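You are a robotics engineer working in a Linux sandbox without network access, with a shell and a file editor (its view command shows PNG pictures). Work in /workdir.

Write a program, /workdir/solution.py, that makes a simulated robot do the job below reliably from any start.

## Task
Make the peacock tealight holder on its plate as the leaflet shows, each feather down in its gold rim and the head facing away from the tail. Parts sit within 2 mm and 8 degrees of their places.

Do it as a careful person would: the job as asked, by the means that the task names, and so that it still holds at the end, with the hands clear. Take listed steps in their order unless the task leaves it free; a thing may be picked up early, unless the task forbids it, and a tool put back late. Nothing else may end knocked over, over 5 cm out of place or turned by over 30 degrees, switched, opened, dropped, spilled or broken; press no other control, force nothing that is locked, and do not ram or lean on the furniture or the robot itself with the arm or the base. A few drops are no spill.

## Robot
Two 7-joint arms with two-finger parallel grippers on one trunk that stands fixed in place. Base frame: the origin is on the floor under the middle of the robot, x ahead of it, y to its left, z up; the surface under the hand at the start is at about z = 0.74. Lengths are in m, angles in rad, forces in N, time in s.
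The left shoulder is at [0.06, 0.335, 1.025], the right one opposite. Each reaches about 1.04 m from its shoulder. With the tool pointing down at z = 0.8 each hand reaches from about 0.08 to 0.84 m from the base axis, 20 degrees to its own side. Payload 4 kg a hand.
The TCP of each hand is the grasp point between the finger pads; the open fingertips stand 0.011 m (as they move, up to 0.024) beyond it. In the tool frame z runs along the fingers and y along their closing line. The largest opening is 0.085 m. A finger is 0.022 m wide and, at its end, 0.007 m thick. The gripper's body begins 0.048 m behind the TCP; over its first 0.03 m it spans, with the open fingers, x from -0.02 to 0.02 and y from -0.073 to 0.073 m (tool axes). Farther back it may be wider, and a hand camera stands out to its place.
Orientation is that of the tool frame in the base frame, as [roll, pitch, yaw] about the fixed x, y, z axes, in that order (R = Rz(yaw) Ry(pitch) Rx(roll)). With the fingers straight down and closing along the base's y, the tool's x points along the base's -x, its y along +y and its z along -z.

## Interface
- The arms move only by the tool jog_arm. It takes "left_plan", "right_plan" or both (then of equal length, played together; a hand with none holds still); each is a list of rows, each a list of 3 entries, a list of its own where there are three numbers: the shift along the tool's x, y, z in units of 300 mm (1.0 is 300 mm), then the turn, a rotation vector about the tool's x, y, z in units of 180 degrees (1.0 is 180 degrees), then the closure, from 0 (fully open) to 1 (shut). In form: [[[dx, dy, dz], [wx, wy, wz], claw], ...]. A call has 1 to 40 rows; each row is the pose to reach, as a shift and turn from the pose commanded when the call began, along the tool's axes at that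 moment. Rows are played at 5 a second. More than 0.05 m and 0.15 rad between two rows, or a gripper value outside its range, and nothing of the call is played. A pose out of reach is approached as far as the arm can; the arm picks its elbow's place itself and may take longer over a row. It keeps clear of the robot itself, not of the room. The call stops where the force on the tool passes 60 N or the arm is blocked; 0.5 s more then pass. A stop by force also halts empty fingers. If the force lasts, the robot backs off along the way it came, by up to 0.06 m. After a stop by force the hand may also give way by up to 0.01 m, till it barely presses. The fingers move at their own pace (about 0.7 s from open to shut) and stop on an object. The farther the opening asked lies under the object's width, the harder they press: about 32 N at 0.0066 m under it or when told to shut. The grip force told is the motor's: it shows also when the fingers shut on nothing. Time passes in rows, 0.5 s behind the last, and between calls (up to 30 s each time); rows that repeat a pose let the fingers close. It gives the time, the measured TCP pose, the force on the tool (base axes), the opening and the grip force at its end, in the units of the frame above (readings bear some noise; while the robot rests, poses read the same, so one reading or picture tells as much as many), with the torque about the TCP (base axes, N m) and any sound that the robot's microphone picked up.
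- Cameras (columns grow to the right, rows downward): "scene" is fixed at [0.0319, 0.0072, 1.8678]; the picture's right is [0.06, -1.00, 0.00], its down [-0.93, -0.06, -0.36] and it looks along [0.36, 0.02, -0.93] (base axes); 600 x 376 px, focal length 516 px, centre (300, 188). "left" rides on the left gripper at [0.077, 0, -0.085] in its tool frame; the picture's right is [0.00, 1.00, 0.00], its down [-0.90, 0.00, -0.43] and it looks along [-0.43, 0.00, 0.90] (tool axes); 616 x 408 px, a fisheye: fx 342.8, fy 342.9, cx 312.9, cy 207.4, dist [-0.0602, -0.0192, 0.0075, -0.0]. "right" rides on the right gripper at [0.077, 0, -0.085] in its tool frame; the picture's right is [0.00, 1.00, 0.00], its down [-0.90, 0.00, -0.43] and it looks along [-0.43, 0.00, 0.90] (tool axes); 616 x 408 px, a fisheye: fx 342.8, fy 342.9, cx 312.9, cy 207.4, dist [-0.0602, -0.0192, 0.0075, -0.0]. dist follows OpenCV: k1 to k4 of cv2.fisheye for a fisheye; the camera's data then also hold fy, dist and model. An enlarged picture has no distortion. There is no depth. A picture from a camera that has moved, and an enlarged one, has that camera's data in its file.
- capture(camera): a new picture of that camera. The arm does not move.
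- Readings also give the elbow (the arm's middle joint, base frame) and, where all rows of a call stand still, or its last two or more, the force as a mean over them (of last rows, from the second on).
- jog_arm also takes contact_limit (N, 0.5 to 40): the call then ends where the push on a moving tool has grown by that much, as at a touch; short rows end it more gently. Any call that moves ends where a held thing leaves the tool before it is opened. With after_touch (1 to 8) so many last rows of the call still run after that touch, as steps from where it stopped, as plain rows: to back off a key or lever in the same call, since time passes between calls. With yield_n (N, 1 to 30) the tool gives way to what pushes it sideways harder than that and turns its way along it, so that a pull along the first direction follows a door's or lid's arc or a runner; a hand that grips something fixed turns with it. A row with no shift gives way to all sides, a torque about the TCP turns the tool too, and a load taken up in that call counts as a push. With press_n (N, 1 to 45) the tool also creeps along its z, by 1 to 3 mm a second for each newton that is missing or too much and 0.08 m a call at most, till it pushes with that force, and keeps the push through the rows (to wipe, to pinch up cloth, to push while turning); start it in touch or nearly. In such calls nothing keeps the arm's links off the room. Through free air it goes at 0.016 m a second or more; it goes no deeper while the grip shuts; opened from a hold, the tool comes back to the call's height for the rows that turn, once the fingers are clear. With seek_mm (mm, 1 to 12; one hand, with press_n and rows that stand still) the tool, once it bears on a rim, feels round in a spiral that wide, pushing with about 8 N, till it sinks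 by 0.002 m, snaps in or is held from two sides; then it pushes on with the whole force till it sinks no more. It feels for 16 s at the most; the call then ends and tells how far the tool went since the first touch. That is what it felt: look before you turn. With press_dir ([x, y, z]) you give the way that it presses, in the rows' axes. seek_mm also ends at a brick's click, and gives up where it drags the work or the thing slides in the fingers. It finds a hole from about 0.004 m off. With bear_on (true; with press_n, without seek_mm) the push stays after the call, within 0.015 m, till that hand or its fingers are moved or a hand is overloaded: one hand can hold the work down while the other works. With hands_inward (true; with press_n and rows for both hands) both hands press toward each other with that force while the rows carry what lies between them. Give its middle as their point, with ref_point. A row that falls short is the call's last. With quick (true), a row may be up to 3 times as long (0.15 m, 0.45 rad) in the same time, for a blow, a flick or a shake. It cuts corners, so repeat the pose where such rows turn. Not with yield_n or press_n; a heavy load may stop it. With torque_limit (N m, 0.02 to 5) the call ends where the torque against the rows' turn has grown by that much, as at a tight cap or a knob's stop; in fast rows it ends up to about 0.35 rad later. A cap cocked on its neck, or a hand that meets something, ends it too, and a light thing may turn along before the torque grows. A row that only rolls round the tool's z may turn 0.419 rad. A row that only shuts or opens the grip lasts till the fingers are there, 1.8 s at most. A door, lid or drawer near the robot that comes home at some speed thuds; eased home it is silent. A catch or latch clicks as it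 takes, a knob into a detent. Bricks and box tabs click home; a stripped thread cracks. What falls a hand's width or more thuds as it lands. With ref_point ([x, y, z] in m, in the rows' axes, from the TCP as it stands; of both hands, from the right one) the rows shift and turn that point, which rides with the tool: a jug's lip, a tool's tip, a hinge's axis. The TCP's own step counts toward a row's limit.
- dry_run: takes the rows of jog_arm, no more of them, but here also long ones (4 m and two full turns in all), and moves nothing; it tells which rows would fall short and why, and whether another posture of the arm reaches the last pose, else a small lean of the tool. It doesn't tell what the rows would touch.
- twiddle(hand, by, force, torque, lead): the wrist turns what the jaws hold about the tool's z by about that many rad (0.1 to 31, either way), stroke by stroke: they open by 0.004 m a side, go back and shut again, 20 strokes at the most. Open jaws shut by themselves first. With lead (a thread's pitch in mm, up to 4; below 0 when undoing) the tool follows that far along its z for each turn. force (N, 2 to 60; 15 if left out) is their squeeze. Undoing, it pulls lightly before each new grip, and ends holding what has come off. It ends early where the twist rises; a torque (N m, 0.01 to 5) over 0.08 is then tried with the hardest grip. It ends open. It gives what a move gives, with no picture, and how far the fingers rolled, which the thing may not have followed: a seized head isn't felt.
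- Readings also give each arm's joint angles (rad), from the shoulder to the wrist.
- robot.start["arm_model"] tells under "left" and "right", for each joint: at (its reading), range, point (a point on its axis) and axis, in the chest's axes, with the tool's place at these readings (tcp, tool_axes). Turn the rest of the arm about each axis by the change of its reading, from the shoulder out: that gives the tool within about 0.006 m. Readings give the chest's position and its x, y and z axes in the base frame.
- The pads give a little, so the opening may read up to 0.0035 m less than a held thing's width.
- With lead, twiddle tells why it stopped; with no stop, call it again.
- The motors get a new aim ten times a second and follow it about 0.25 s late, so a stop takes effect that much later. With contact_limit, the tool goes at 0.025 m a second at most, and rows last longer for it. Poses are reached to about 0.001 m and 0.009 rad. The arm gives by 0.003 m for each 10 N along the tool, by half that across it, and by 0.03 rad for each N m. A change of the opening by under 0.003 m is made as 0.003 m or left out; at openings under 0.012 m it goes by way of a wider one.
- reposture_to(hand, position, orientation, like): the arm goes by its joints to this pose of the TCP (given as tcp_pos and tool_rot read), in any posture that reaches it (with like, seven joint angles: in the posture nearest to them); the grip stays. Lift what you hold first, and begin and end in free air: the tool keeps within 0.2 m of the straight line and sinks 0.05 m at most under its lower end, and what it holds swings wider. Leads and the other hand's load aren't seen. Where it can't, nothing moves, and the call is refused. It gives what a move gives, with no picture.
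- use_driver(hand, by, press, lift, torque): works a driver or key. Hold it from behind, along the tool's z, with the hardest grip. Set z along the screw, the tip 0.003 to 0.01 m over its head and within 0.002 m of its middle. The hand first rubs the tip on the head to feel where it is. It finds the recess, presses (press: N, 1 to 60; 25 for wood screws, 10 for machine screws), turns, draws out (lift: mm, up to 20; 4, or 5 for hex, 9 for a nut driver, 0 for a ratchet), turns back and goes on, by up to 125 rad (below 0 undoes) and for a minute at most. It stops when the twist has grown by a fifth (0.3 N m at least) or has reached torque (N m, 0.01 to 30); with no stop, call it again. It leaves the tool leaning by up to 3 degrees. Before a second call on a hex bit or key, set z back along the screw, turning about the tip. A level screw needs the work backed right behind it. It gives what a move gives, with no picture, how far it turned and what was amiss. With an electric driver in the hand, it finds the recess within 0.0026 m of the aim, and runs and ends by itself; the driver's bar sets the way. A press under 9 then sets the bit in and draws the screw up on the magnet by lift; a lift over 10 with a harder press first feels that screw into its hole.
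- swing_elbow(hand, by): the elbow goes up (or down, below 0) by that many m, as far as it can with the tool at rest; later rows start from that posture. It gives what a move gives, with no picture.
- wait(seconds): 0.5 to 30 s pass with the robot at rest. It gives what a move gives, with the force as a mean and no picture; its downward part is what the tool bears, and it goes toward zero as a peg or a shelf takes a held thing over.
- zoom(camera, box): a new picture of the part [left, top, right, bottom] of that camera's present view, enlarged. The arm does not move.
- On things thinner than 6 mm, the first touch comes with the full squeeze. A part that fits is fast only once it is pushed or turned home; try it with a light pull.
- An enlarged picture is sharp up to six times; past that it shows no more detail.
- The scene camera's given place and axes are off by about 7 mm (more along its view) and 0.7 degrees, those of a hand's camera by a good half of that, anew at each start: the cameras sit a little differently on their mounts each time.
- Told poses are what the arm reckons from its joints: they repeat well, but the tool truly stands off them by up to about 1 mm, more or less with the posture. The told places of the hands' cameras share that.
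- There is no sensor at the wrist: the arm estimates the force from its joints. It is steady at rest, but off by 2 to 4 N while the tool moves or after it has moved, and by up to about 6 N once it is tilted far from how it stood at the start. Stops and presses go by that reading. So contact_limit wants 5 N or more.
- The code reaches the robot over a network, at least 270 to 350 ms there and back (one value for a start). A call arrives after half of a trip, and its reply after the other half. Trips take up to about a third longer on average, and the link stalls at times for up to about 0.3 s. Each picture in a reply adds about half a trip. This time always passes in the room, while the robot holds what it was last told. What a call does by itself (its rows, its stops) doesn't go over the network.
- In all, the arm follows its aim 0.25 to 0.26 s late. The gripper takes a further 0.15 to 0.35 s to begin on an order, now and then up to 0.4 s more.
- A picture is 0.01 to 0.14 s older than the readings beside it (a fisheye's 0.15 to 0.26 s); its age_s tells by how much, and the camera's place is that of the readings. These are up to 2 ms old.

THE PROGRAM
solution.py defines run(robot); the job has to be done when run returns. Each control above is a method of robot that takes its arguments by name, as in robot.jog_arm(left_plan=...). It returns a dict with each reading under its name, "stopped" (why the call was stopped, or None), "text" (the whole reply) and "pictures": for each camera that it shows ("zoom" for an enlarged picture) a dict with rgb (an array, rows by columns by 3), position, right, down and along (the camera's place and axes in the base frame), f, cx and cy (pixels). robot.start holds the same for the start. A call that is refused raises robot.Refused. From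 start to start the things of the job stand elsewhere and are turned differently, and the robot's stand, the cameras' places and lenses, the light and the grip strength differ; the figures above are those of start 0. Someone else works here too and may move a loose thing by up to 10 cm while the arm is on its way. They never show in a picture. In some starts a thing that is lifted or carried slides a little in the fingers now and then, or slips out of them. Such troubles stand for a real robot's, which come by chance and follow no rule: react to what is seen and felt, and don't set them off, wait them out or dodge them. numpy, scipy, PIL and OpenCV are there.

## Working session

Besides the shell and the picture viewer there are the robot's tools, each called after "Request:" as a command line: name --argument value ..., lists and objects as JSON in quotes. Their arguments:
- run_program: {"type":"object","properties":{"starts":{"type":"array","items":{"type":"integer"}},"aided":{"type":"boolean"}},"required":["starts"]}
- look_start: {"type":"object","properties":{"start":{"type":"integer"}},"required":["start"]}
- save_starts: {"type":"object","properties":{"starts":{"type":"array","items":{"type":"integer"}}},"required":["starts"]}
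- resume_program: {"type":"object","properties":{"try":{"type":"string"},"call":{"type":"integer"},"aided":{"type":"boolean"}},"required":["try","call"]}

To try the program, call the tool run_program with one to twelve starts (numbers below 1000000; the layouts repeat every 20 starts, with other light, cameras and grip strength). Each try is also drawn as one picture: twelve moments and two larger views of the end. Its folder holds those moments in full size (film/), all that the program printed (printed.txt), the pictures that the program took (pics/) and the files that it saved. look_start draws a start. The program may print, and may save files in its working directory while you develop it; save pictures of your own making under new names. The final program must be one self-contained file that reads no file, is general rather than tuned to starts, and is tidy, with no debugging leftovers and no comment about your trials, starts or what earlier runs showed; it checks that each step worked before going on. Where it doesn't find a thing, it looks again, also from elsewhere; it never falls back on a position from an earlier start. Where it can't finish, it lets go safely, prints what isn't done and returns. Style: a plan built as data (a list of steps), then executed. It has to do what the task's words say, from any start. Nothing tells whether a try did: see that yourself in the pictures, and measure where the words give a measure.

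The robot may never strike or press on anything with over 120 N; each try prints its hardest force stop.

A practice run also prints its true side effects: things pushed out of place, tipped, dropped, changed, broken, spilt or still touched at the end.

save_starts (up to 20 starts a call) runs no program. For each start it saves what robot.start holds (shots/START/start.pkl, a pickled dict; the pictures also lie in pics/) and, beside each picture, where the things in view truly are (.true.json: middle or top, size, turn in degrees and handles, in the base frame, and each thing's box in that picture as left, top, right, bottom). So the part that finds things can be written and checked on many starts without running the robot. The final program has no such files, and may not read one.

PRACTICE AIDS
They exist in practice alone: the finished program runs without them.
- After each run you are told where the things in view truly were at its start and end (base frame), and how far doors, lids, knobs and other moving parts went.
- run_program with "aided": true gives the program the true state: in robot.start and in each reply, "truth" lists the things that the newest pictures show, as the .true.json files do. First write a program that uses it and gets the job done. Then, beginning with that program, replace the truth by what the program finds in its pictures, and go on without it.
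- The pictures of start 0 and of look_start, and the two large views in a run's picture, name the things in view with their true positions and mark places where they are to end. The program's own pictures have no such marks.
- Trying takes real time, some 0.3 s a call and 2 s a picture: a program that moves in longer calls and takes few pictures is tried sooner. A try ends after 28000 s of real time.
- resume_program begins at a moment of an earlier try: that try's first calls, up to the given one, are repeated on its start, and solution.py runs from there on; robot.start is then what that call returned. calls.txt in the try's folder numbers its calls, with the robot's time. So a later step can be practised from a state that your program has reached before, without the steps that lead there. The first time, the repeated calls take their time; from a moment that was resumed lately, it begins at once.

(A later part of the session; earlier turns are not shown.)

```bash
cd /workdir; cat src/50_world.py src/40_arm.py
```

```text
# ---------------------------------------------------------------- what is on the table

MAT_HALF = np.array([0.150, 0.350])
LEAFLET_HALF, LEAFLET_LENGTH, LEAFLET_LEAN = 0.21, 0.305, 30 * DEG
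LEAFLET = Solid(moved(turn("y", LEAFLET_LEAN), lattice((0,), (-LEAFLET_HALF, LEAFLET_HALF), (0.004, LEAFLET_LENGTH))))
FELT = Solid(lattice(*[(3 * MM - half, half - 3 * MM) for half in MAT_HALF], (0,)))
AREA = (np.array([0.0, -1.0]), np.array([1.15, 0.9]))
WORK_AREA = lattice((0.33, 0.56), (-0.32, 0.22), (0,))
WALL_BEYOND_MAT, TABLE_BEFORE_MAT = 0.28, 0.045
PLATE_COLOURS = ("gold", "white")       # those of the plate's fittings, in the shade and in the glare


@dataclass(eq=False)
class Thing:
    """A loose thing; its pose is known once it has been looked at closely."""
    kind: Kind
    place: np.ndarray
    pose: np.ndarray = None
    distance: float = 0.0       # from how near it has been seen
    sightings: int = 1
    support: float = 0.8        # how well its pose fitted the pictures
    failures: int = 0


def rectangle(x0, x1, y0, y1):
    return lattice((x0, x1), (y0, y1), (0,))


def match(overhead, evidence, patches, yaws):
    """The level pose at which weighted patches best match the evidence, and the score out of 1."""
    half = int(max(np.linalg.norm(points[:, :2], axis=1).max() for points, _ in patches) / overhead.cell) + 1
    padded = np.pad(evidence * overhead.seen, half).astype(np.float32)
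    best = (-1.0, None)
    for yaw in yaws:
        template = np.zeros((2 * half + 1,) * 2, np.float32)
        for points, weight in patches:
            corners = moved(turn("z", yaw), points)[:, :2] / overhead.cell + half
            cv2.fillConvexPoly(template, cv2.convexHull(np.round(corners * 16).astype(np.int32)), weight, shift=4)
        _, score, _, at = cv2.minMaxLoc(cv2.matchTemplate(padded, template / np.abs(template).sum(), cv2.TM_CCORR))
        if score > best[0]:
            best = (score, pose(None, overhead.place(at)) @ turn("z", yaw))
    return best[1], best[0]


def recognise(view, colour, contour, level):
    """The loose thing that a patch of colour may be, or None."""
    hull = cv2.convexHull(contour)
    middle, sides, _ = cv2.minAreaRect((view.on_level(hull[:, 0], level)[:, :2] / MM).astype(np.float32))
    short, long = np.sort(sides) + view.cell / MM
    inside = cv2.fillConvexPoly(np.zeros(view.raw.shape[:2], np.uint8), hull, 1) > 0
    own = inside & (view.map(colour) > 0.5)
    filled, light = own.sum() / inside.sum(), np.percentile(view.tone[2][own], 30)
    if colour == "gold":
        kind = None if long < 36 or long > 90 or short < 18 else CUP if filled > 0.6 else GOLD_BANGLE
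    elif colour == "white":
        kind = TEALIGHT if 28 < long < 50 and short > 18 and filled > 0.7 else None
    elif colour == "purple":
        kind = PURPLE_BANGLE if long > 35 else None
    elif colour == "wood":
        kind = STAND if 18 < long < 38 and short > 14 and filled > 0.7 and light > -0.9 else None
    elif colour == "blue" and (long > 48 or light < -1.5):
        kind = HEAD if 18 < long < 130 else None
    else:
        kind = {"green": GREEN, "teal": TEAL, "blue": BLUE}[colour] if 12 < long < 80 and short > 7 else None
    place = np.r_[np.array(middle) * MM, level]
    return kind and Thing(kind, place, distance=span(place - view.eye))


class Relief:
    """The height of whatever stands on each spot of the table."""
    CELL = 1 * MM

    def __init__(self, table, bodies):
        heights = np.full(np.round((AREA[1] - AREA[0]) / self.CELL).astype(int)[::-1], table, np.float32)
        for body in sorted(bodies, key=lambda body: body[:, 2].max()):
            corners = np.round((body[:, :2] - AREA[0]) / self.CELL * 16).astype(np.int32)
            cv2.fillConvexPoly(heights, cv2.convexHull(corners), float(body[:, 2].max()), shift=4)
        self.layers = {0: heights}

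    def gap(self, points, margin):
        """How far the lowest of the points (last but one axis) stays above the things within a margin of it."""
        cells = round(margin / self.CELL)
        if cells not in self.layers:
            self.layers[cells] = cv2.dilate(self.layers[0], np.ones((2 * cells + 1,) * 2))
        return (points[..., 2] - sample(self.layers[cells], (points[..., :2] - AREA[0]) / self.CELL)).min(-1)


class World:
    """What the cameras have found so far."""

    def __init__(self):
        self.table = TABLE_GUESS
        self.plate = self.mat = self.leaflet = None
        self.things = []
        self.seated = {}        # slot -> pose in the plate's frame

    @property
    def felt(self):
        return self.table + MAT_THICKNESS

    def on_plate(self, point):
        outline = cv2.convexHull(PLATE_OUTLINE[:, :2].astype(np.float32))
        return cv2.pointPolygonTest(outline, moved(inv(self.plate), point)[:2].tolist(), False) > 0

    def forget(self, thing):
        self.things = [other for other in self.things if other is not thing]

    def add(self, thing):
        """Notes an examined thing in place of the earlier sightings of it."""
        body = cv2.convexHull(self.body_of(thing)[:, :2].astype(np.float32))
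        self.things = [other for other in self.things if other.kind.colour != thing.kind.colour
                       or cv2.pointPolygonTest(body, other.place[:2].tolist(), True) < -8 * MM] + [thing]

    def ground(self, point):
        """The height of the table, mat or plate under a point."""
        if self.on_plate(point):
            return self.plate[2, 3]
        return self.felt if (np.abs(moved(inv(self.mat), point)[:2]) < MAT_HALF + 5 * MM).all() else self.table

    def body_of(self, thing):
        if thing.pose is not None:
            return moved(thing.pose, thing.kind.body)
        return thing.place * (1, 1, 0) + circle(thing.kind.radius, self.ground(thing.place) + np.ptp(thing.kind.body[:, 2]) + 2 * MM)

    def seated_bodies(self, but=None):
        return [moved(self.plate @ T, slot.kind.body) for slot, T in self.seated.items() if slot is not but]

    def leaflet_body(self):
        foot = rectangle(-0.004, 0.19, -LEAFLET_HALF - 0.004, LEAFLET_HALF + 0.004)
        top = LEAFLET.points[LEAFLET.points[:, 2] > 0.1] * (1, 1.03, 1.03)
        return moved(self.leaflet, np.vstack([foot, top]))

    def relief(self, *without):
        """The obstacles, leaving out some loose things; before the survey, anything may be as tall as the leaflet."""
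        if self.plate is None:
            return Relief(self.table + LEAFLET_LENGTH * np.cos(LEAFLET_LEAN), [])
        bodies = [moved(self.mat, rectangle(*(np.outer(MAT_HALF + 1 * MM, (-1, 1)).ravel()))), moved(self.plate, PLATE_OUTLINE)]
        bodies += [moved(self.plate, body) for body in PLATE_FITTINGS] + self.seated_bodies()
        bodies += [self.body_of(thing) for thing in self.things if not any(
            thing is other or thing.pose is None and span((thing.place - other.place)[:2]) < 0.7 * other.kind.radius
            for other in without)]
        bodies += [moved(self.mat, rectangle(-1, 1, -1.5, -MAT_HALF[1] - WALL_BEYOND_MAT) + UP)]
        if self.leaflet is not None:
            side = LEAFLET_HALF + 3 * MM
            for rise in np.arange(0.01, LEAFLET_LENGTH * np.cos(LEAFLET_LEAN) + 0.02, 0.01):
                strip = rectangle((rise - 0.01) * np.tan(LEAFLET_LEAN) - 6 * MM, 0.2, -side, side)
                bodies.append(moved(self.leaflet, strip + UP * rise))
        return Relief(self.table, bodies)

    def blind(self, view):
        """The pixels in which the table cannot be seen."""
        if self.leaflet is None:
            return view.gripper()
        return view.gripper() | view.cover([self.leaflet_body()], 2)

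    def fixtures(self, view, colour, but=None):
        """The pixels where that colour belongs to the plate or to what is already seated on it."""
        bodies = [moved(self.plate @ T, slot.kind.body) for slot, T in self.seated.items()
                  if slot is not but and (slot.kind.colour == colour or colour in PLATE_COLOURS)]
        if colour in PLATE_COLOURS:
            bodies += [moved(self.plate, body) for body in PLATE_FITTINGS]
        if colour == "wood":
            felt = view.cover([moved(self.mat, FELT.points * (0.97, 0.985, 1))])
            return ~felt | view.cover([moved(self.plate, PLATE_OUTLINE * 1.05)])
        return view.cover(bodies, 2.0 * MM / view.cell + 1)

    def find_plate(self, views):
        """Finds the plate roughly, by its red outline; says whether it did."""
        overhead = Overhead(views, self.blind, *AREA, self.felt + PLATE_THICKNESS, 4 * MM)
        evidence = overhead.map("red") - np.maximum(overhead.map("felt"), overhead.map("wood"))
        plate, score = match(overhead, evidence, [(PLATE_OUTLINE * 1.2, -1.0), (PLATE_OUTLINE, 1.0)], np.arange(0, 360, 4) * DEG)
        if score > 0.35:
            self.plate = plate
        return score > 0.35

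    def find_furniture(self, views):
        """Finds the mat and the leaflet."""
        overhead = Overhead(views, View.gripper, *AREA, self.felt, 3 * MM)
        wood, (x, y) = overhead.map("wood"), MAT_HALF
        patches = [(rectangle(-x - 0.03, x + 0.03, -y - 0.03, y + 0.03), -1.0), (rectangle(-x, x, -y, y), 1.0),
                   (rectangle(0.03 - x, x - 0.03, 0.03 - y, y - 0.03), 0.1)]
        mat, score = match(overhead, 1 - 2 * wood, patches, np.arange(-45, 46, 1.5) * DEG)
        if score < 0.4:
            raise Trouble("the mat was not found")
        self.mat = align(FELT, "felt", views, mat, 8 * MM, SLIDING, View.gripper).pose

        on_mat = (np.abs(moved(inv(self.mat), overhead.points)[..., :2]) < MAT_HALF + 3 * MM).all(-1)
        near = np.linalg.norm(overhead.points - self.mat[:3, 3], axis=2) < 0.5
        evidence = ((1 - wood) * ramp(overhead.tone[2], -0.3, 0.4) - wood) * (near & ~on_mat)
        y = LEAFLET_HALF
        patches = [(rectangle(-0.025, 0.05, -y - 0.06, y + 0.06), -1.0), (rectangle(0, 0.05, -y, y), 1.0)]
        leaflet, score = match(overhead, evidence, patches, heading(self.mat[:3, 0]) + np.arange(-45, 46, 1.5) * DEG)
        if score < 0.45:
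            raise Trouble("the leaflet was not found")
        self.leaflet = align(LEAFLET, "paper", views, raised(leaflet, -MAT_THICKNESS), 20 * MM, SLIDING, View.gripper).pose

    def sightings(self, view, colour, but=None):
        """The things of a colour that a view shows whole, each with its contour."""
        blind, found = self.blind(view), []
        edge = cv2.dilate(blind.astype(np.uint8), disc(2)) > 0
        for contour in view.blobs(colour, ~blind & ~self.fixtures(view, colour, but)):
            if not view.contains(contour).all() or sample(edge, contour).mean() > 0.15:
                continue
            rough = view.on_level(contour.mean(0), self.felt)
            if (np.abs(moved(inv(self.mat), rough)[:2]) < MAT_HALF + 0.24).all():
                thing = recognise(view, colour, contour, self.ground(rough) + 7 * MM)
                found += [(thing, contour)] if thing else []
        return found

    def same(self, view, old, new, contour):
        """Whether a new sighting is of a thing that is already known."""
        slack = 0.015 * new.distance + 3 * MM
        if old.pose is None:
            return span((new.place - old.place)[:2]) < 0.6 * max(old.kind.radius, new.kind.radius) + slack
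        outline = cv2.convexHull(view.project(self.body_of(old)).astype(np.float32))
        return cv2.pointPolygonTest(outline, contour.mean(0).tolist(), True) > -slack * view.f / new.distance

    def notice(self, view):
        """Brings the list of loose things up to date with a view."""
        blind = cv2.dilate(self.blind(view).astype(np.uint8), disc(0.02 / view.cell)) > 0
        missed = []
        for thing in self.things:
            rim = view.project(thing.place + circle(thing.kind.radius + 0.015, n=8))
            if span(thing.place - view.eye) < 0.32 and view.contains(rim).all() and not sample(blind, rim).any():
                spot = view.cover([self.body_of(thing)])
                faint = np.maximum(view.map(thing.kind.colour), view.map("white"))[spot].mean() < 0.15      # glare is white
                if faint or thing.kind is STAND and thing.sightings < 2:
                    missed.append(thing)
        for colour in ("green", "teal", "blue", "purple", "gold", "white", "wood"):
            for new, contour in self.sightings(view, colour):
                twins = [old for old in self.things if old.kind.colour == colour and self.same(view, old, new, contour)]
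                if not twins:
                    self.things.append(new)
                    continue
                old = min(twins, key=lambda old: span(new.place - old.place))
                old.sightings += 1
                missed = [thing for thing in missed if thing is not old]
                if old.pose is None and new.distance < old.distance:
                    old.kind, old.place, old.distance = new.kind, new.place, new.distance
        self.things = [thing for thing in self.things if thing not in missed]


# ---------------------------------------------------------------- the arms

class Chain:
    """Kinematics of one arm, from the model in robot.start."""

    def __init__(self, start, side):
        model = start["arm_model"][side]
        chest = pose(np.array(start["chest axes"]).T, start["chest position"])
        self.zero = np.array(model["at"])
        self.limits = np.array(model["range"])
        self.points = moved(chest, model["point"])
        self.axes = unit(np.array(model["axis"]) @ chest[:3, :3].T)
        self.tool = chest @ pose(Rotation.from_matrix(np.array(model["tool_axes"]).T).as_matrix(), model["tcp"])
        self.shoulder, self.pole = self.points[1], moved(chest, (-0.05, 0, 0))
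        self.wall = -0.6        # the y of the wall on the robot's right; a cautious guess until the table has been seen
        self.shunned = []       # postures that the robot lately failed to get to

    def skeleton(self, joints):
        """The tool's pose, and a point and the direction of each joint's axis."""
        T, points, axes = np.eye(4), np.empty((7, 3)), np.empty((7, 3))
        for i, (point, axis) in enumerate(zip(self.points, self.axes)):
            points[i], axes[i] = T[:3, :3] @ point + T[:3, 3], T[:3, :3] @ axis
            rotation = spin(axis * (joints[i] - self.zero[i]))
            T = T @ pose(rotation, point - rotation @ point)
        return T @ self.tool, points, axes

    def forward(self, joints):
        """The tool's pose and the Jacobian."""
        T, points, axes = self.skeleton(joints)
        return T, np.vstack([np.cross(axes, T[:3, 3] - points).T, axes.T])

    def room(self, joints):
        """How much farther than needed the links stay from the wall, the other arm and the camera's pole, and the hand from its own arm."""
        T, points, _ = self.skeleton(joints)
        hand = np.linspace(points[5], backed(T, 0.08)[:3, 3], 4)[:, :2]
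        links = np.vstack([np.linspace(points[1], points[3], 6)[:, :2], np.linspace(points[3], points[5], 7)[:, :2], hand])
        uprights = ((links, self.shoulder[:2] * (1, -1), 0.2), (links, self.pole[:2], 0.15), (hand, self.shoulder[:2], 0.18))
        return min(links[:, 1].min() - self.wall - 0.065,
                   *(np.linalg.norm(part - upright, axis=1).min() - needed for part, upright, needed in uprights))

    def converge(self, joints, goal):
        joints = joints.copy()
        for _ in range(30):
            T, jacobian = self.forward(joints)
            error = np.r_[goal[:3, 3] - T[:3, 3], cv2.Rodrigues(goal[:3, :3] @ T[:3, :3].T)[0].ravel()]
            if span(error) < 1e-4:
                return (joints + np.pi) % (2 * np.pi) - np.pi
            jacobian[:, 2] = 0
            step = jacobian.T @ np.linalg.solve(jacobian @ jacobian.T + 1e-4 * np.eye(6), error)
            joints += step * min(1.0, 0.5 / np.abs(step).max())
        return None

    def allows(self, joints, least_room=0.0):
        """Whether a posture keeps off the joints' limits and the robot itself."""
        within = ((joints > self.limits[:, 0] + 0.05) & (joints < self.limits[:, 1] - 0.05)).all() and joints[3] > 0.25
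        return bool(within and self.room(joints) > least_room)

    def reaches(self, goal):
        """Whether the pose has a posture that is worth trying."""
        joints = self.solve(goal)
        return joints is not None and all(np.abs(joints - other).max() > 0.25 for other in self.shunned[-4:])

    def solve(self, goal):
        """An elbow-up posture for the pose, away from joint limits, singularities and the robot itself, or None."""
        wrist = moved(goal, [0, 0, -0.31]) - self.shoulder
        if not 0.29 < span(wrist) < 0.725:
            return None
        for swivel in (0.0, 0.35, -0.35, 0.7, -0.7):
            joints = np.array([0.0, 0.6, swivel, 1.5, 0.0, 1.1, 0.0])
            T = self.forward(joints)[0]
            bearing = heading(wrist) - heading(T[:3, 3] - self.shoulder)
            joints[0] = ((bearing + np.pi) % (2 * np.pi) - np.pi) * np.sign(self.axes[0, 2])
            T, jacobian = self.forward(joints)
            joints[6] = heading(T[:3, :3].T @ goal[:3, 0]) * np.sign(jacobian[3:, 6] @ T[:3, 2])
            joints = self.converge(joints, goal)
            if joints is None:
                continue
            slack = np.minimum(joints - self.limits[:, 0], self.limits[:, 1] - joints)
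            if slack.min() > 0.12 and slack[6] > 0.2 and joints[3] > 0.35 and joints[5] > 0.3 and abs(joints[4]) < 2.0:
                if self.room(joints) > 0:
                    return joints
        return None


class Arm:
    """One arm with its gripper and hand camera."""

    def __init__(self, robot, side):
        self.robot, self.side = robot, side
        self.chain = Chain(robot.start, side)
        self.lens = Lens()
        self.closure = 0.0
        self.load = None
        self.snags = 0          # how many ways in a row it could not follow
        self.bias = np.zeros(3)     # from where the tool reads to where its camera's place puts it
        self.read(robot.start)
        self.aim = self.tcp

    def read(self, reply):
        told = {name[len(self.side) + 1:]: value for name, value in reply.items() if name.startswith(self.side + "_")}
        self.tcp = pose(Rotation.from_euler("xyz", told["tool_rot"]).as_matrix(), told["tcp_pos"] + self.bias)
        self.joints = np.array(told["joint angles"])
        self.opening = told["gripper_width"]
        self.force, self.squeeze = np.array(told["wrist_force"]), told["gripper_force"]
        self.stopped = reply["stopped"]

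    def arrive(self, reply, goal):
        """Takes in a move's reply; says whether the move ran to its end."""
        self.read(reply)
        done = not self.stopped and span(self.tcp[:3, 3] - goal[:3, 3]) < 6 * MM
        self.aim = goal if done else self.tcp
        return done

    def hop(self, goal, joints, splits=2):
        """Goes by the joints to the pose, in the posture given; a refused move is tried in halves."""
        try:
            reply = self.robot.reposture_to(
                hand=self.side, position=(goal[:3, 3] - self.bias).tolist(), like=joints.tolist(),
                orientation=Rotation.from_matrix(goal[:3, :3]).as_euler("xyz").tolist())
        except self.robot.Refused as refusal:
            if not splits:
                raise Trouble(f"the {self.side} arm cannot go there: {refusal}") from None
            middle = (self.joints + joints) / 2
            return self.hop(self.chain.forward(middle)[0], middle, splits - 1) and self.hop(goal, joints, splits - 1)
        return self.arrive(reply, goal)

    def glide(self, goal, pace=0.03, rest=0, **options):
        """Goes in a straight line to the pose, in rows no longer than pace."""
        way = untwist(inv(self.aim) @ goal)
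        count = int(np.clip(np.ceil(max(span(way[:3]) / pace, span(way[3:]) / 0.1)), 1, 40 - rest))
        shares = np.r_[np.arange(1, count + 1) / count, np.ones(rest)]
        rows = [[(way[:3] * s / 0.3).tolist(), (way[3:] * s / np.pi).tolist(), self.closure] for s in shares]
        try:
            reply = self.robot.jog_arm(**{self.side + "_plan": rows}, **options)
        except self.robot.Refused as refusal:
            raise Trouble(f"the {self.side} arm cannot go there: {refusal}") from None
        return self.arrive(reply, goal)

    def raise_elbow(self):
        try:
            self.read(self.robot.swing_elbow(hand=self.side, by=0.2))
        except self.robot.Refused as refusal:
            raise Trouble(f"the {self.side} elbow cannot be raised: {refusal}") from None

    def set_opening(self, opening, rest=1):
        closure = float(np.clip(1 - opening / FULL_OPENING, 0, 1))
        if closure != self.closure:
            self.closure = closure
            self.glide(self.aim, rest=rest)

    @property
    def gripping(self):
        """Whether the fingers, which are never told to shut fully, press on something."""
        return self.squeeze > 1.0

    def extent(self):
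        """Points on the hand and on what it holds, in the tool frame."""
        load = [moved(self.load.pose, self.load.kind.body)] if self.load else []
        return np.vstack([hand_points(self.opening), finger_points(self.opening, 0)] + load)

    def look(self, point=None, radius=0.0):
        """A picture of the ball of that radius round the point, or a wide one."""
        box, distance = WIDE_BOX, 1.06 * (moved(self.aim, CAMERA[:3, 3])[2] - TABLE_GUESS)
        if point is not None:
            q = moved(inv(self.aim @ CAMERA @ self.lens.mount), point)
            off = np.arctan2(span(q[:2]), q[2])
            middle = np.array([313, 207]) + 343 * off * (1 - 0.06 * off ** 2 - 0.02 * off ** 4) * unit(q[:2])
            middle = np.clip(middle, 20, (596, 388))
            half = max(343 * np.arctan2(radius, span(q)), 35)
            box, distance = np.clip(np.r_[middle - half, middle + half], 0, (616, 408, 616, 408)), q[2]
        reply = self.robot.zoom(camera=self.side, box=[int(v) for v in box])
        view = View(reply["pictures"]["zoom"], self.lens, self.opening, distance)
        error = view.tool[:3, 3] - self.tcp[:3, 3]
        self.bias, self.aim, self.tcp = self.bias + error, shift(*error) @ self.aim, shift(*error) @ self.tcp
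        return view
```

```bash
cd /workdir; cat src/00_top.py src/20_shapes.py
```

```text
"""Builds the peacock tealight holder with two arms and their hand cameras.

The program surveys the table, calibrates each hand camera on the plate and on its own
fingers, and then works through PLAN. Every part goes through the same loop until a
picture shows it seated: find it, choose a grasp, lift it, measure it in the fingers, and
either put it in its place or lay it down so that the next grasp is a better one.
"""
from collections import defaultdict
from dataclasses import dataclass, field
from functools import cached_property
from itertools import product

import cv2
import numpy as np
from scipy.optimize import least_squares
from scipy.spatial import ConvexHull
from scipy.spatial.transform import Rotation

MM = 0.001
DEG = np.pi / 180
UP = np.array([0.0, 0.0, 1.0])


class Trouble(Exception):
    """An attempt did not work out; the step looks again and tries anew."""


# ---------------------------------------------------------------- shapes

def around(points, flat):
    """Evenly spaced points, with their tangents, along those points that make the hull of a flat image of them."""
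    corners = points[cv2.convexHull(flat.astype(np.float32), returnPoints=False)[:, 0]]
    sides = np.roll(corners, -1, 0) - corners
    ends = np.cumsum(np.linalg.norm(sides, axis=1))
    stops = np.arange(0.4 * MM, ends[-1], 0.8 * MM)
    side = np.searchsorted(ends, stops)
    return corners[side] + sides[side] - unit(sides[side]) * (ends[side] - stops)[:, None], unit(sides[side])


class Solid:
    """A union of convex pieces, seen by its silhouette."""

    def __init__(self, *pieces):
        self.pieces = pieces
        self.points = np.vstack(pieces)

    def outline(self, view, T):
        """Points of the silhouette with a tangent and an outward direction, in the solid's frame."""
        cover = view.cover([moved(T, piece) for piece in self.pieces])
        found = []
        for piece in self.pieces:
            points, tangents = around(piece, view.project(moved(T, piece)))
            found.append(np.stack([points, tangents, points - piece.mean(0)]))
        points, tangents, outward = np.concatenate(found, 1)
        pixels, normals = view.across(T, points, tangents, outward)
        free = ~sample(cover, pixels + 2.0 * normals)
        return points[free], tangents[free], outward[free]


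class Edges:
    """Sharp edges; with walls, only those whose wall faces away from the camera are used."""

    def __init__(self, points, tangents, outward, walls):
        self.points, self.tangents, self.outward, self.walls = points, tangents, outward, walls

    def outline(self, view, T):
        away = ((self.points - moved(inv(T), view.eye)) * self.outward).sum(1) > 2 * MM
        used = away | (not self.walls)
        return self.points[used], self.tangents[used], self.outward[used]


@dataclass
class Sunk:
    """A shape of which only what stands above a level can be seen."""
    shape: Solid
    level: float

    def outline(self, view, T):
        outline = self.shape.outline(view, T)
        return [values[moved(T, outline[0])[:, 2] > self.level] for values in outline]


@dataclass
class Squeezed:
    """A soft shape, pressed by a matrix that works in its own frame."""
    shape: Solid
    matrix: np.ndarray

    def outline(self, view, T):
        points, tangents, outward = self.shape.outline(view, T @ self.matrix)
        return moved(self.matrix, points), tangents, outward


def teardrop(radius, tip_radius, length, z, n=32):
    return np.vstack([circle(radius, z, 0, n), circle(tip_radius, z, length, n)])


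def feather_shape(radius, length):
    """Origin under the gem, x toward the tip, z through the gem."""
    layers = ((0.7, 0.0), (0.0, 0.9), (0.0, 10.3), (1.35, 11.8))
    return Solid(np.vstack([teardrop(radius - cut, 2.5 - cut, length, z) for cut, z in layers]) * MM)


def feather_face(radius, length):
    """The edges of a feather's top and of its gem."""
    loops = (teardrop(radius, 2.5, length, 10.3) * MM, circle(0.355 * radius, 11.9) * MM)
    points, tangents = np.concatenate([around(loop, loop[:, :2]) for loop in loops], 1)
    return Edges(points, tangents, np.cross(tangents, UP), walls=False)


def bangle_shape():
    section = ((30.0, 0), (31.1, 2.5), (31.1, 7.5), (30.0, 10), (27.3, 10), (26.6, 8.7), (26.6, 1.3), (27.3, 0))
    cuts = np.stack([circle(r, z, n=40) for r, z in section], 1) * MM
    return Solid(*[np.vstack([cuts[i - 1], cuts[i]]) for i in range(len(cuts))])


def cylinder(radius, height, n=48):
    return np.vstack([circle(radius, 0, n=n), circle(radius, height, n=n)]) * MM


def head_shape():
    """The blue body; origin under the tenon, x toward the beak."""
    sections = ((0.0, 12.6, 9.0, 0), (0.7, 23.8, 11.0, 1), (-0.1, 32.3, 9.3, -11), (-3.1, 44.5, 6.2, -8),
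                (-4.1, 55.3, 5.7, 7), (-1.1, 64.4, 5.7, 40), (5.1, 67.4, 4.7, 84), (8.9, 65.3, 3.7, 128))
    cuts = [moved(shift(x, 0, z) @ turn("y", lean * DEG), circle(r, n=20)) * MM for x, z, r, lean in sections]
    return Solid(*[np.vstack(pair) for pair in zip(cuts, cuts[1:])])


def annulus(outer, inner, z):
    outward = circle(1.0, n=120)
    return Edges(np.vstack([outward * radius + UP * z for radius in (outer, inner)]) * MM,
                 np.cross(UP, np.vstack([outward, outward])), np.vstack([outward, -outward]), walls=False)


def drum(radius, height):
    """The whole top edge of a cylinder, and the side of its foot that faces the camera."""
    ring = circle(1.0, n=100)
    outward = np.vstack([ring, -ring, -ring])
    return Edges(np.vstack([circle(radius, z, n=100) for z in (height, height, 0.3)]) * MM, np.cross(UP, outward), outward, walls=True)


@dataclass(frozen=True)
class Hold:
    """A way to pinch a part: the closing line, the width across it, and the line along which the pads bear."""
    axis: np.ndarray
    width: float
    line: np.ndarray
    cost: float = 0.0
    fussy: float = 0.0      # the cost of each degree by which the tool comes at it from off that line


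def hold(angle, width, low, high, cost=0.0, x=0.0, y=0.0):
    """A hold from the side through the point x, y; the closing line is turned by angle from the part's y."""
    heights = np.arange(low, high + 0.1)
    return Hold(turn("z", angle * DEG)[:3, 1], width * MM, lattice((x,), (y,), heights) * MM, cost)


@dataclass(frozen=True, eq=False)
class Kind:
    """One sort of part."""
    name: str
    form: str               # "feather", "round" or "head"
    colour: str
    shape: Solid            # what a camera sees in that colour
    body: np.ndarray        # points whose hull is the whole part
    holds: tuple = ()
    detail: tuple = None    # edges and their colour, where these show better than the silhouette
    gaps: tuple = (3.5 * MM, 2 * MM)    # left between each open pad and the part, with much and with little room
    is_ring: bool = False
    face: Edges = None      # edges that show it exactly from above, wherever it lies

    @cached_property
    def middle(self):
        return (self.body.min(0) + self.body.max(0)) / 2

    @cached_property
    def radius(self):
        return float(np.linalg.norm(self.body - self.middle, axis=1).max())

    @property
    def outline(self):
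        return self.detail or (self.shape, self.colour)

    @property
    def pieces(self):
        """Convex pieces that cover the whole part."""
        return self.shape.pieces if self.is_ring else [self.body]


def feather(name, colour, radius, length):
    shape = feather_shape(radius, length)
    holds = [hold(angle, 2 * radius, 1, 10, abs(angle) / 15) for angle in (0, -10, 10, -19, 19)]
    holds.append(hold(90, radius + length + 2.5, 1, 10, 5.0, x=(length + 2.5 - radius) / 2))
    for way in (np.array([-0.45, side * 0.89, 0]) for side in (1, -1)):
        line = (way * np.arange(-radius, radius)[:, None] + UP * 6) * MM
        holds.append(Hold(UP, 12.5 * MM, line, 2.0, fussy=0.5))
    return Kind(name, "feather", colour, shape, shape.points, tuple(holds), face=feather_face(radius, length))


def bangle(name, colour):
    holds = tuple(hold(angle, 62.4, 1, 9) for angle in range(0, 180, 15))
    return Kind(name, "round", colour, bangle_shape(), cylinder(31, 10), holds, gaps=(4 * MM, 2.5 * MM), is_ring=True)


def round_part(name, colour, shape, radius, height, detail=None):
    holds = tuple(hold(angle, 2 * radius, 1, height - 1) for angle in range(0, 180, 15))
    return Kind(name, "round", colour, shape, cylinder(radius, height), holds, detail)


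GREEN = feather("small green feather", "green", 8.0, 12.9)
TEAL = feather("large teal feather", "teal", 12.0, 20.9)
BLUE = feather("large blue feather", "blue", 12.0, 20.9)
PURPLE_BANGLE = bangle("purple bangle", "purple")
GOLD_BANGLE = bangle("gold bangle", "gold")
CUP = round_part("candle cup", "gold", Solid(np.vstack([circle(r, z, n=48) for r, z in ((21.4, 0), (22.2, 1.2), (22.3, 20.5))]) * MM),
                 22.4, 20.5, (annulus(22.3, 20.4, 20.5), "shine"))
TEALIGHT = round_part("tealight", "white", Solid(circle(18.8, 15.6, n=48) * MM), 19, 16, (drum(19, 16), "any"))
TENON = lattice((-6.5, 6.5), (-4.5, 4.5), (0, 12.6)) * MM
CREST = np.array([(-6, 0, 79), (0.6, 0, 81), (7, 0, 79), (16.5, 0, 62)]) * MM
HEAD = Kind("peacock head", "head", "blue", head_shape(), np.vstack([head_shape().points, TENON, CREST]),
            tuple(hold(angle, 22, 19, 29, abs(angle) / 45, x=0.6) for angle in range(-75, 91, 15)), gaps=(9 * MM, 3.5 * MM))
STAND = Kind("wooden stand", "round", "wood", None, cylinder(15, 12))
PARTS = (GREEN, TEAL, BLUE, PURPLE_BANGLE, GOLD_BANGLE, CUP, TEALIGHT, HEAD)

# The plate's frame: origin on its top under the post's axis, x toward the tail.
PLATE_THICKNESS, MAT_THICKNESS = 12 * MM, 11 * MM
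RIM_TOP, POST_TOP, SOCKET_TOP = 3 * MM, 30 * MM, 11.1 * MM
POST_FLOOR, CUP_FLOOR, CUP_HEIGHT = 20.7 * MM, 14.3 * MM, 20.5 * MM
POST = cylinder(26, 30)
INNER_RIMS = [turn("z", a * DEG) @ shift(66 * MM) @ turn("z", np.pi) for a in (-76, -38, 0, 38, 76)]
OUTER_RIMS = [turn("z", a * DEG) @ shift(104 * MM) @ turn("z", np.pi) for a in range(-90, 91, 30)]
RIMS = [(T, 9.5 * MM, 12.9 * MM) for T in INNER_RIMS] + [(T, 13.5 * MM, 20.9 * MM) for T in OUTER_RIMS]
RIM_WALL = 1.45 * MM
SOCKET = shift(-62 * MM) @ turn("z", np.pi)
SOCKET_HOLE, SOCKET_WALL = np.array([7.5, 5.5]) * MM, 3.7 * MM


def plate_outline():
    arc = np.linspace(-98, 98, 40) * DEG
    return np.vstack([125 * np.c_[np.cos(arc), np.sin(arc), 0 * arc], circle(20, 0, -70)]) * MM


def plate_fittings():
    """The gold rims, the post and the socket as convex bodies."""
    rims = [moved(T, np.vstack([teardrop(r + RIM_WALL, 4 * MM + RIM_WALL, length, z) for z in (0, RIM_TOP)]))
            for T, r, length in RIMS]
    x, y = SOCKET_HOLE + SOCKET_WALL
    return rims + [POST, moved(SOCKET, lattice((-x, x), (-y, y), (0, SOCKET_TOP)))]


def plate_edges():
    """The top edges of the gold rims, the post and the socket."""
    points, outward = [], []
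    for T, radius, length in RIMS:
        taper = np.arcsin((radius - 4 * MM) / length)
        normals = circle(1.0, n=int(radius / MM * 3))
        tip = (normals[:, :1] > np.sin(taper))
        wall = np.where(tip, normals * 4 * MM + (length, 0, 0), normals * radius)
        for side, share in product((1, -1), np.linspace(0.1, 0.9, int(length / MM / 2.2))):
            normal = np.array([np.sin(taper), side * np.cos(taper), 0])
            normals = np.vstack([normals, normal])
            wall = np.vstack([wall, normal * (radius + (4 * MM - radius) * share) + (length * share, 0, 0)])
        points += [moved(T, wall + normals * out + UP * RIM_TOP) for out in (0, RIM_WALL)]
        outward += [sign * normals @ T[:3, :3].T for sign in (-1, 1)]
    points.append(circle(25 * MM, POST_TOP, n=72))
    outward.append(circle(1.0, n=72))
    for (wall, sign), axis, side in product(((0, -1), (SOCKET_WALL, 1)), (0, 1), (1, -1)):
        along = np.eye(3)[1 - axis] * (SOCKET_HOLE[1 - axis] + wall) * np.linspace(-0.8, 0.8, 12)[:, None]
        normal = np.eye(3)[axis] * side
        points.append(moved(SOCKET, along + normal * (SOCKET_HOLE[axis] + wall) + UP * SOCKET_TOP))
        outward.append(np.tile(sign * SOCKET[:3, :3] @ normal, (12, 1)))
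    outward = np.vstack(outward)
    return Edges(np.vstack(points), np.cross(UP, outward), outward, walls=True)


PLATE_OUTLINE, PLATE_FITTINGS, PLATE_EDGES = plate_outline(), plate_fittings(), plate_edges()

# The gripper, in the tool frame.
FULL_OPENING, PAD_HALF_WIDTH, PAD_THICKNESS = 0.0853, 11 * MM, 7.5 * MM


def fingertip(opening):
    """How far the fingertips stand beyond the TCP; they swing on links as they close."""
    link, spread = 0.05715, 0.037
    return 0.0107 + np.sqrt(link ** 2 - (spread - (FULL_OPENING - opening) / 2) ** 2) - np.sqrt(link ** 2 - spread ** 2)


def gripper_bodies(opening):
    """Convex bodies that cover the fingers, their links and the palm."""
    tip, bodies = fingertip(opening), [lattice((-0.022, 0.022), (-0.05, 0.05), (-0.046, -0.085))]
    pad = ((11, 0, 0), (11, 7.5, 0), (8, 14, 11), (8, 16, 38), (11, 0, 38))
    link = ((12, -2, 36), (15, 33, 38), (15, 35, 55), (20, -12, 50))
    for side in (1, -1):
        pad_points, link_points = (np.array([(s * x * MM, side * (opening / 2 + y * MM), tip - back * MM)
                                             for x, y, back in corners for s in (1, -1)]) for corners in (pad, link))
        root = lattice((-0.02, 0.02), (side * 0.005, side * 0.073), (-0.08,))
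        bodies += [pad_points, np.vstack([link_points, root])]
    return bodies


def pad_edges(opening):
    """The inner edges and the ends of the pads that the hand camera sees against the room."""
    tip, x = fingertip(opening), PAD_HALF_WIDTH
    share = np.linspace(0, 1, 16)[:, None]
    lines = []
    for side in (1, -1):
        y = side * (opening / 2 - 0.2 * MM)
        lines += [((-x, y, tip - 5 * MM), (-x, y, tip - 30 * MM), (0, -side, 0)),
                  ((-7 * MM, y, tip), (7 * MM, y, tip), (0, 0, 1)),
                  ((x - 1.2 * MM, y + side * 1.5 * MM, tip - 0.6 * MM), (x - 1.2 * MM, y + side * 5.5 * MM, tip - 0.6 * MM), (0, 0, 1))]
    a, b, out = (np.array(column, float)[:, None] for column in zip(*lines))
    return Edges(*[v.reshape(-1, 3) for v in (a + (b - a) * share, unit(b - a) + 0 * share, out + 0 * share)], walls=False)


def finger_points(width, gap):
    """Points on the fingers' ends, from where they stand gap off a part to where they have closed on it."""
    tip, points = fingertip(width), []
    for back, half, thickness in ((0, 9, 7.5), (2.5, 11, 7.5), (7, 11, 8), (11, 10, 14), (18, 11, 14), (26, 11, 15)):
        xs = np.linspace(-half, half, 6 if back < 1 else 2) * MM
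        ys = width / 2 + np.linspace(0.7 * MM, gap + thickness * MM, 4)
        points.append(lattice(xs, np.r_[ys, -ys], (tip - back * MM,)))
    return np.vstack(points)


def hand_points(opening):
    """Points on the rest of the gripper, its camera, the box across from that, and the wrist, with a margin."""
    tip, links = fingertip(opening), opening / 2 + np.array([0, 12, 24, 34]) * MM
    points = [lattice((-0.015, 0, 0.015), np.r_[links, -links], (tip - 0.038, tip - 0.052)),
              lattice((-0.02, 0, 0.02), np.linspace(-0.07, 0.07, 11), (-0.062, -0.078)),
              lattice((-0.02, 0, 0.02), np.linspace(-0.036, 0.036, 7), (-0.046,)),
              lattice(np.linspace(0.05, 0.098, 5), (-0.022, -0.007, 0.007, 0.022), (-0.074, -0.09, -0.11)),
              lattice((-0.03, -0.042, -0.054), (-0.017, -0.006, 0.006, 0.017), (-0.081, -0.094, -0.107, -0.12)),
              lattice((0.055, 0.08), np.linspace(-0.048, 0.048, 7), (-0.135, -0.16))]
    rings = ((0.04, 0.095), (0.04, 0.115), (0.05, 0.14), (0.05, 0.18), (0.05, 0.22), (0.055, 0.26), (0.065, 0.31), (0.065, 0.35))
    return np.vstack(points + [circle(radius, -back, n=20) for radius, back in rings])
```

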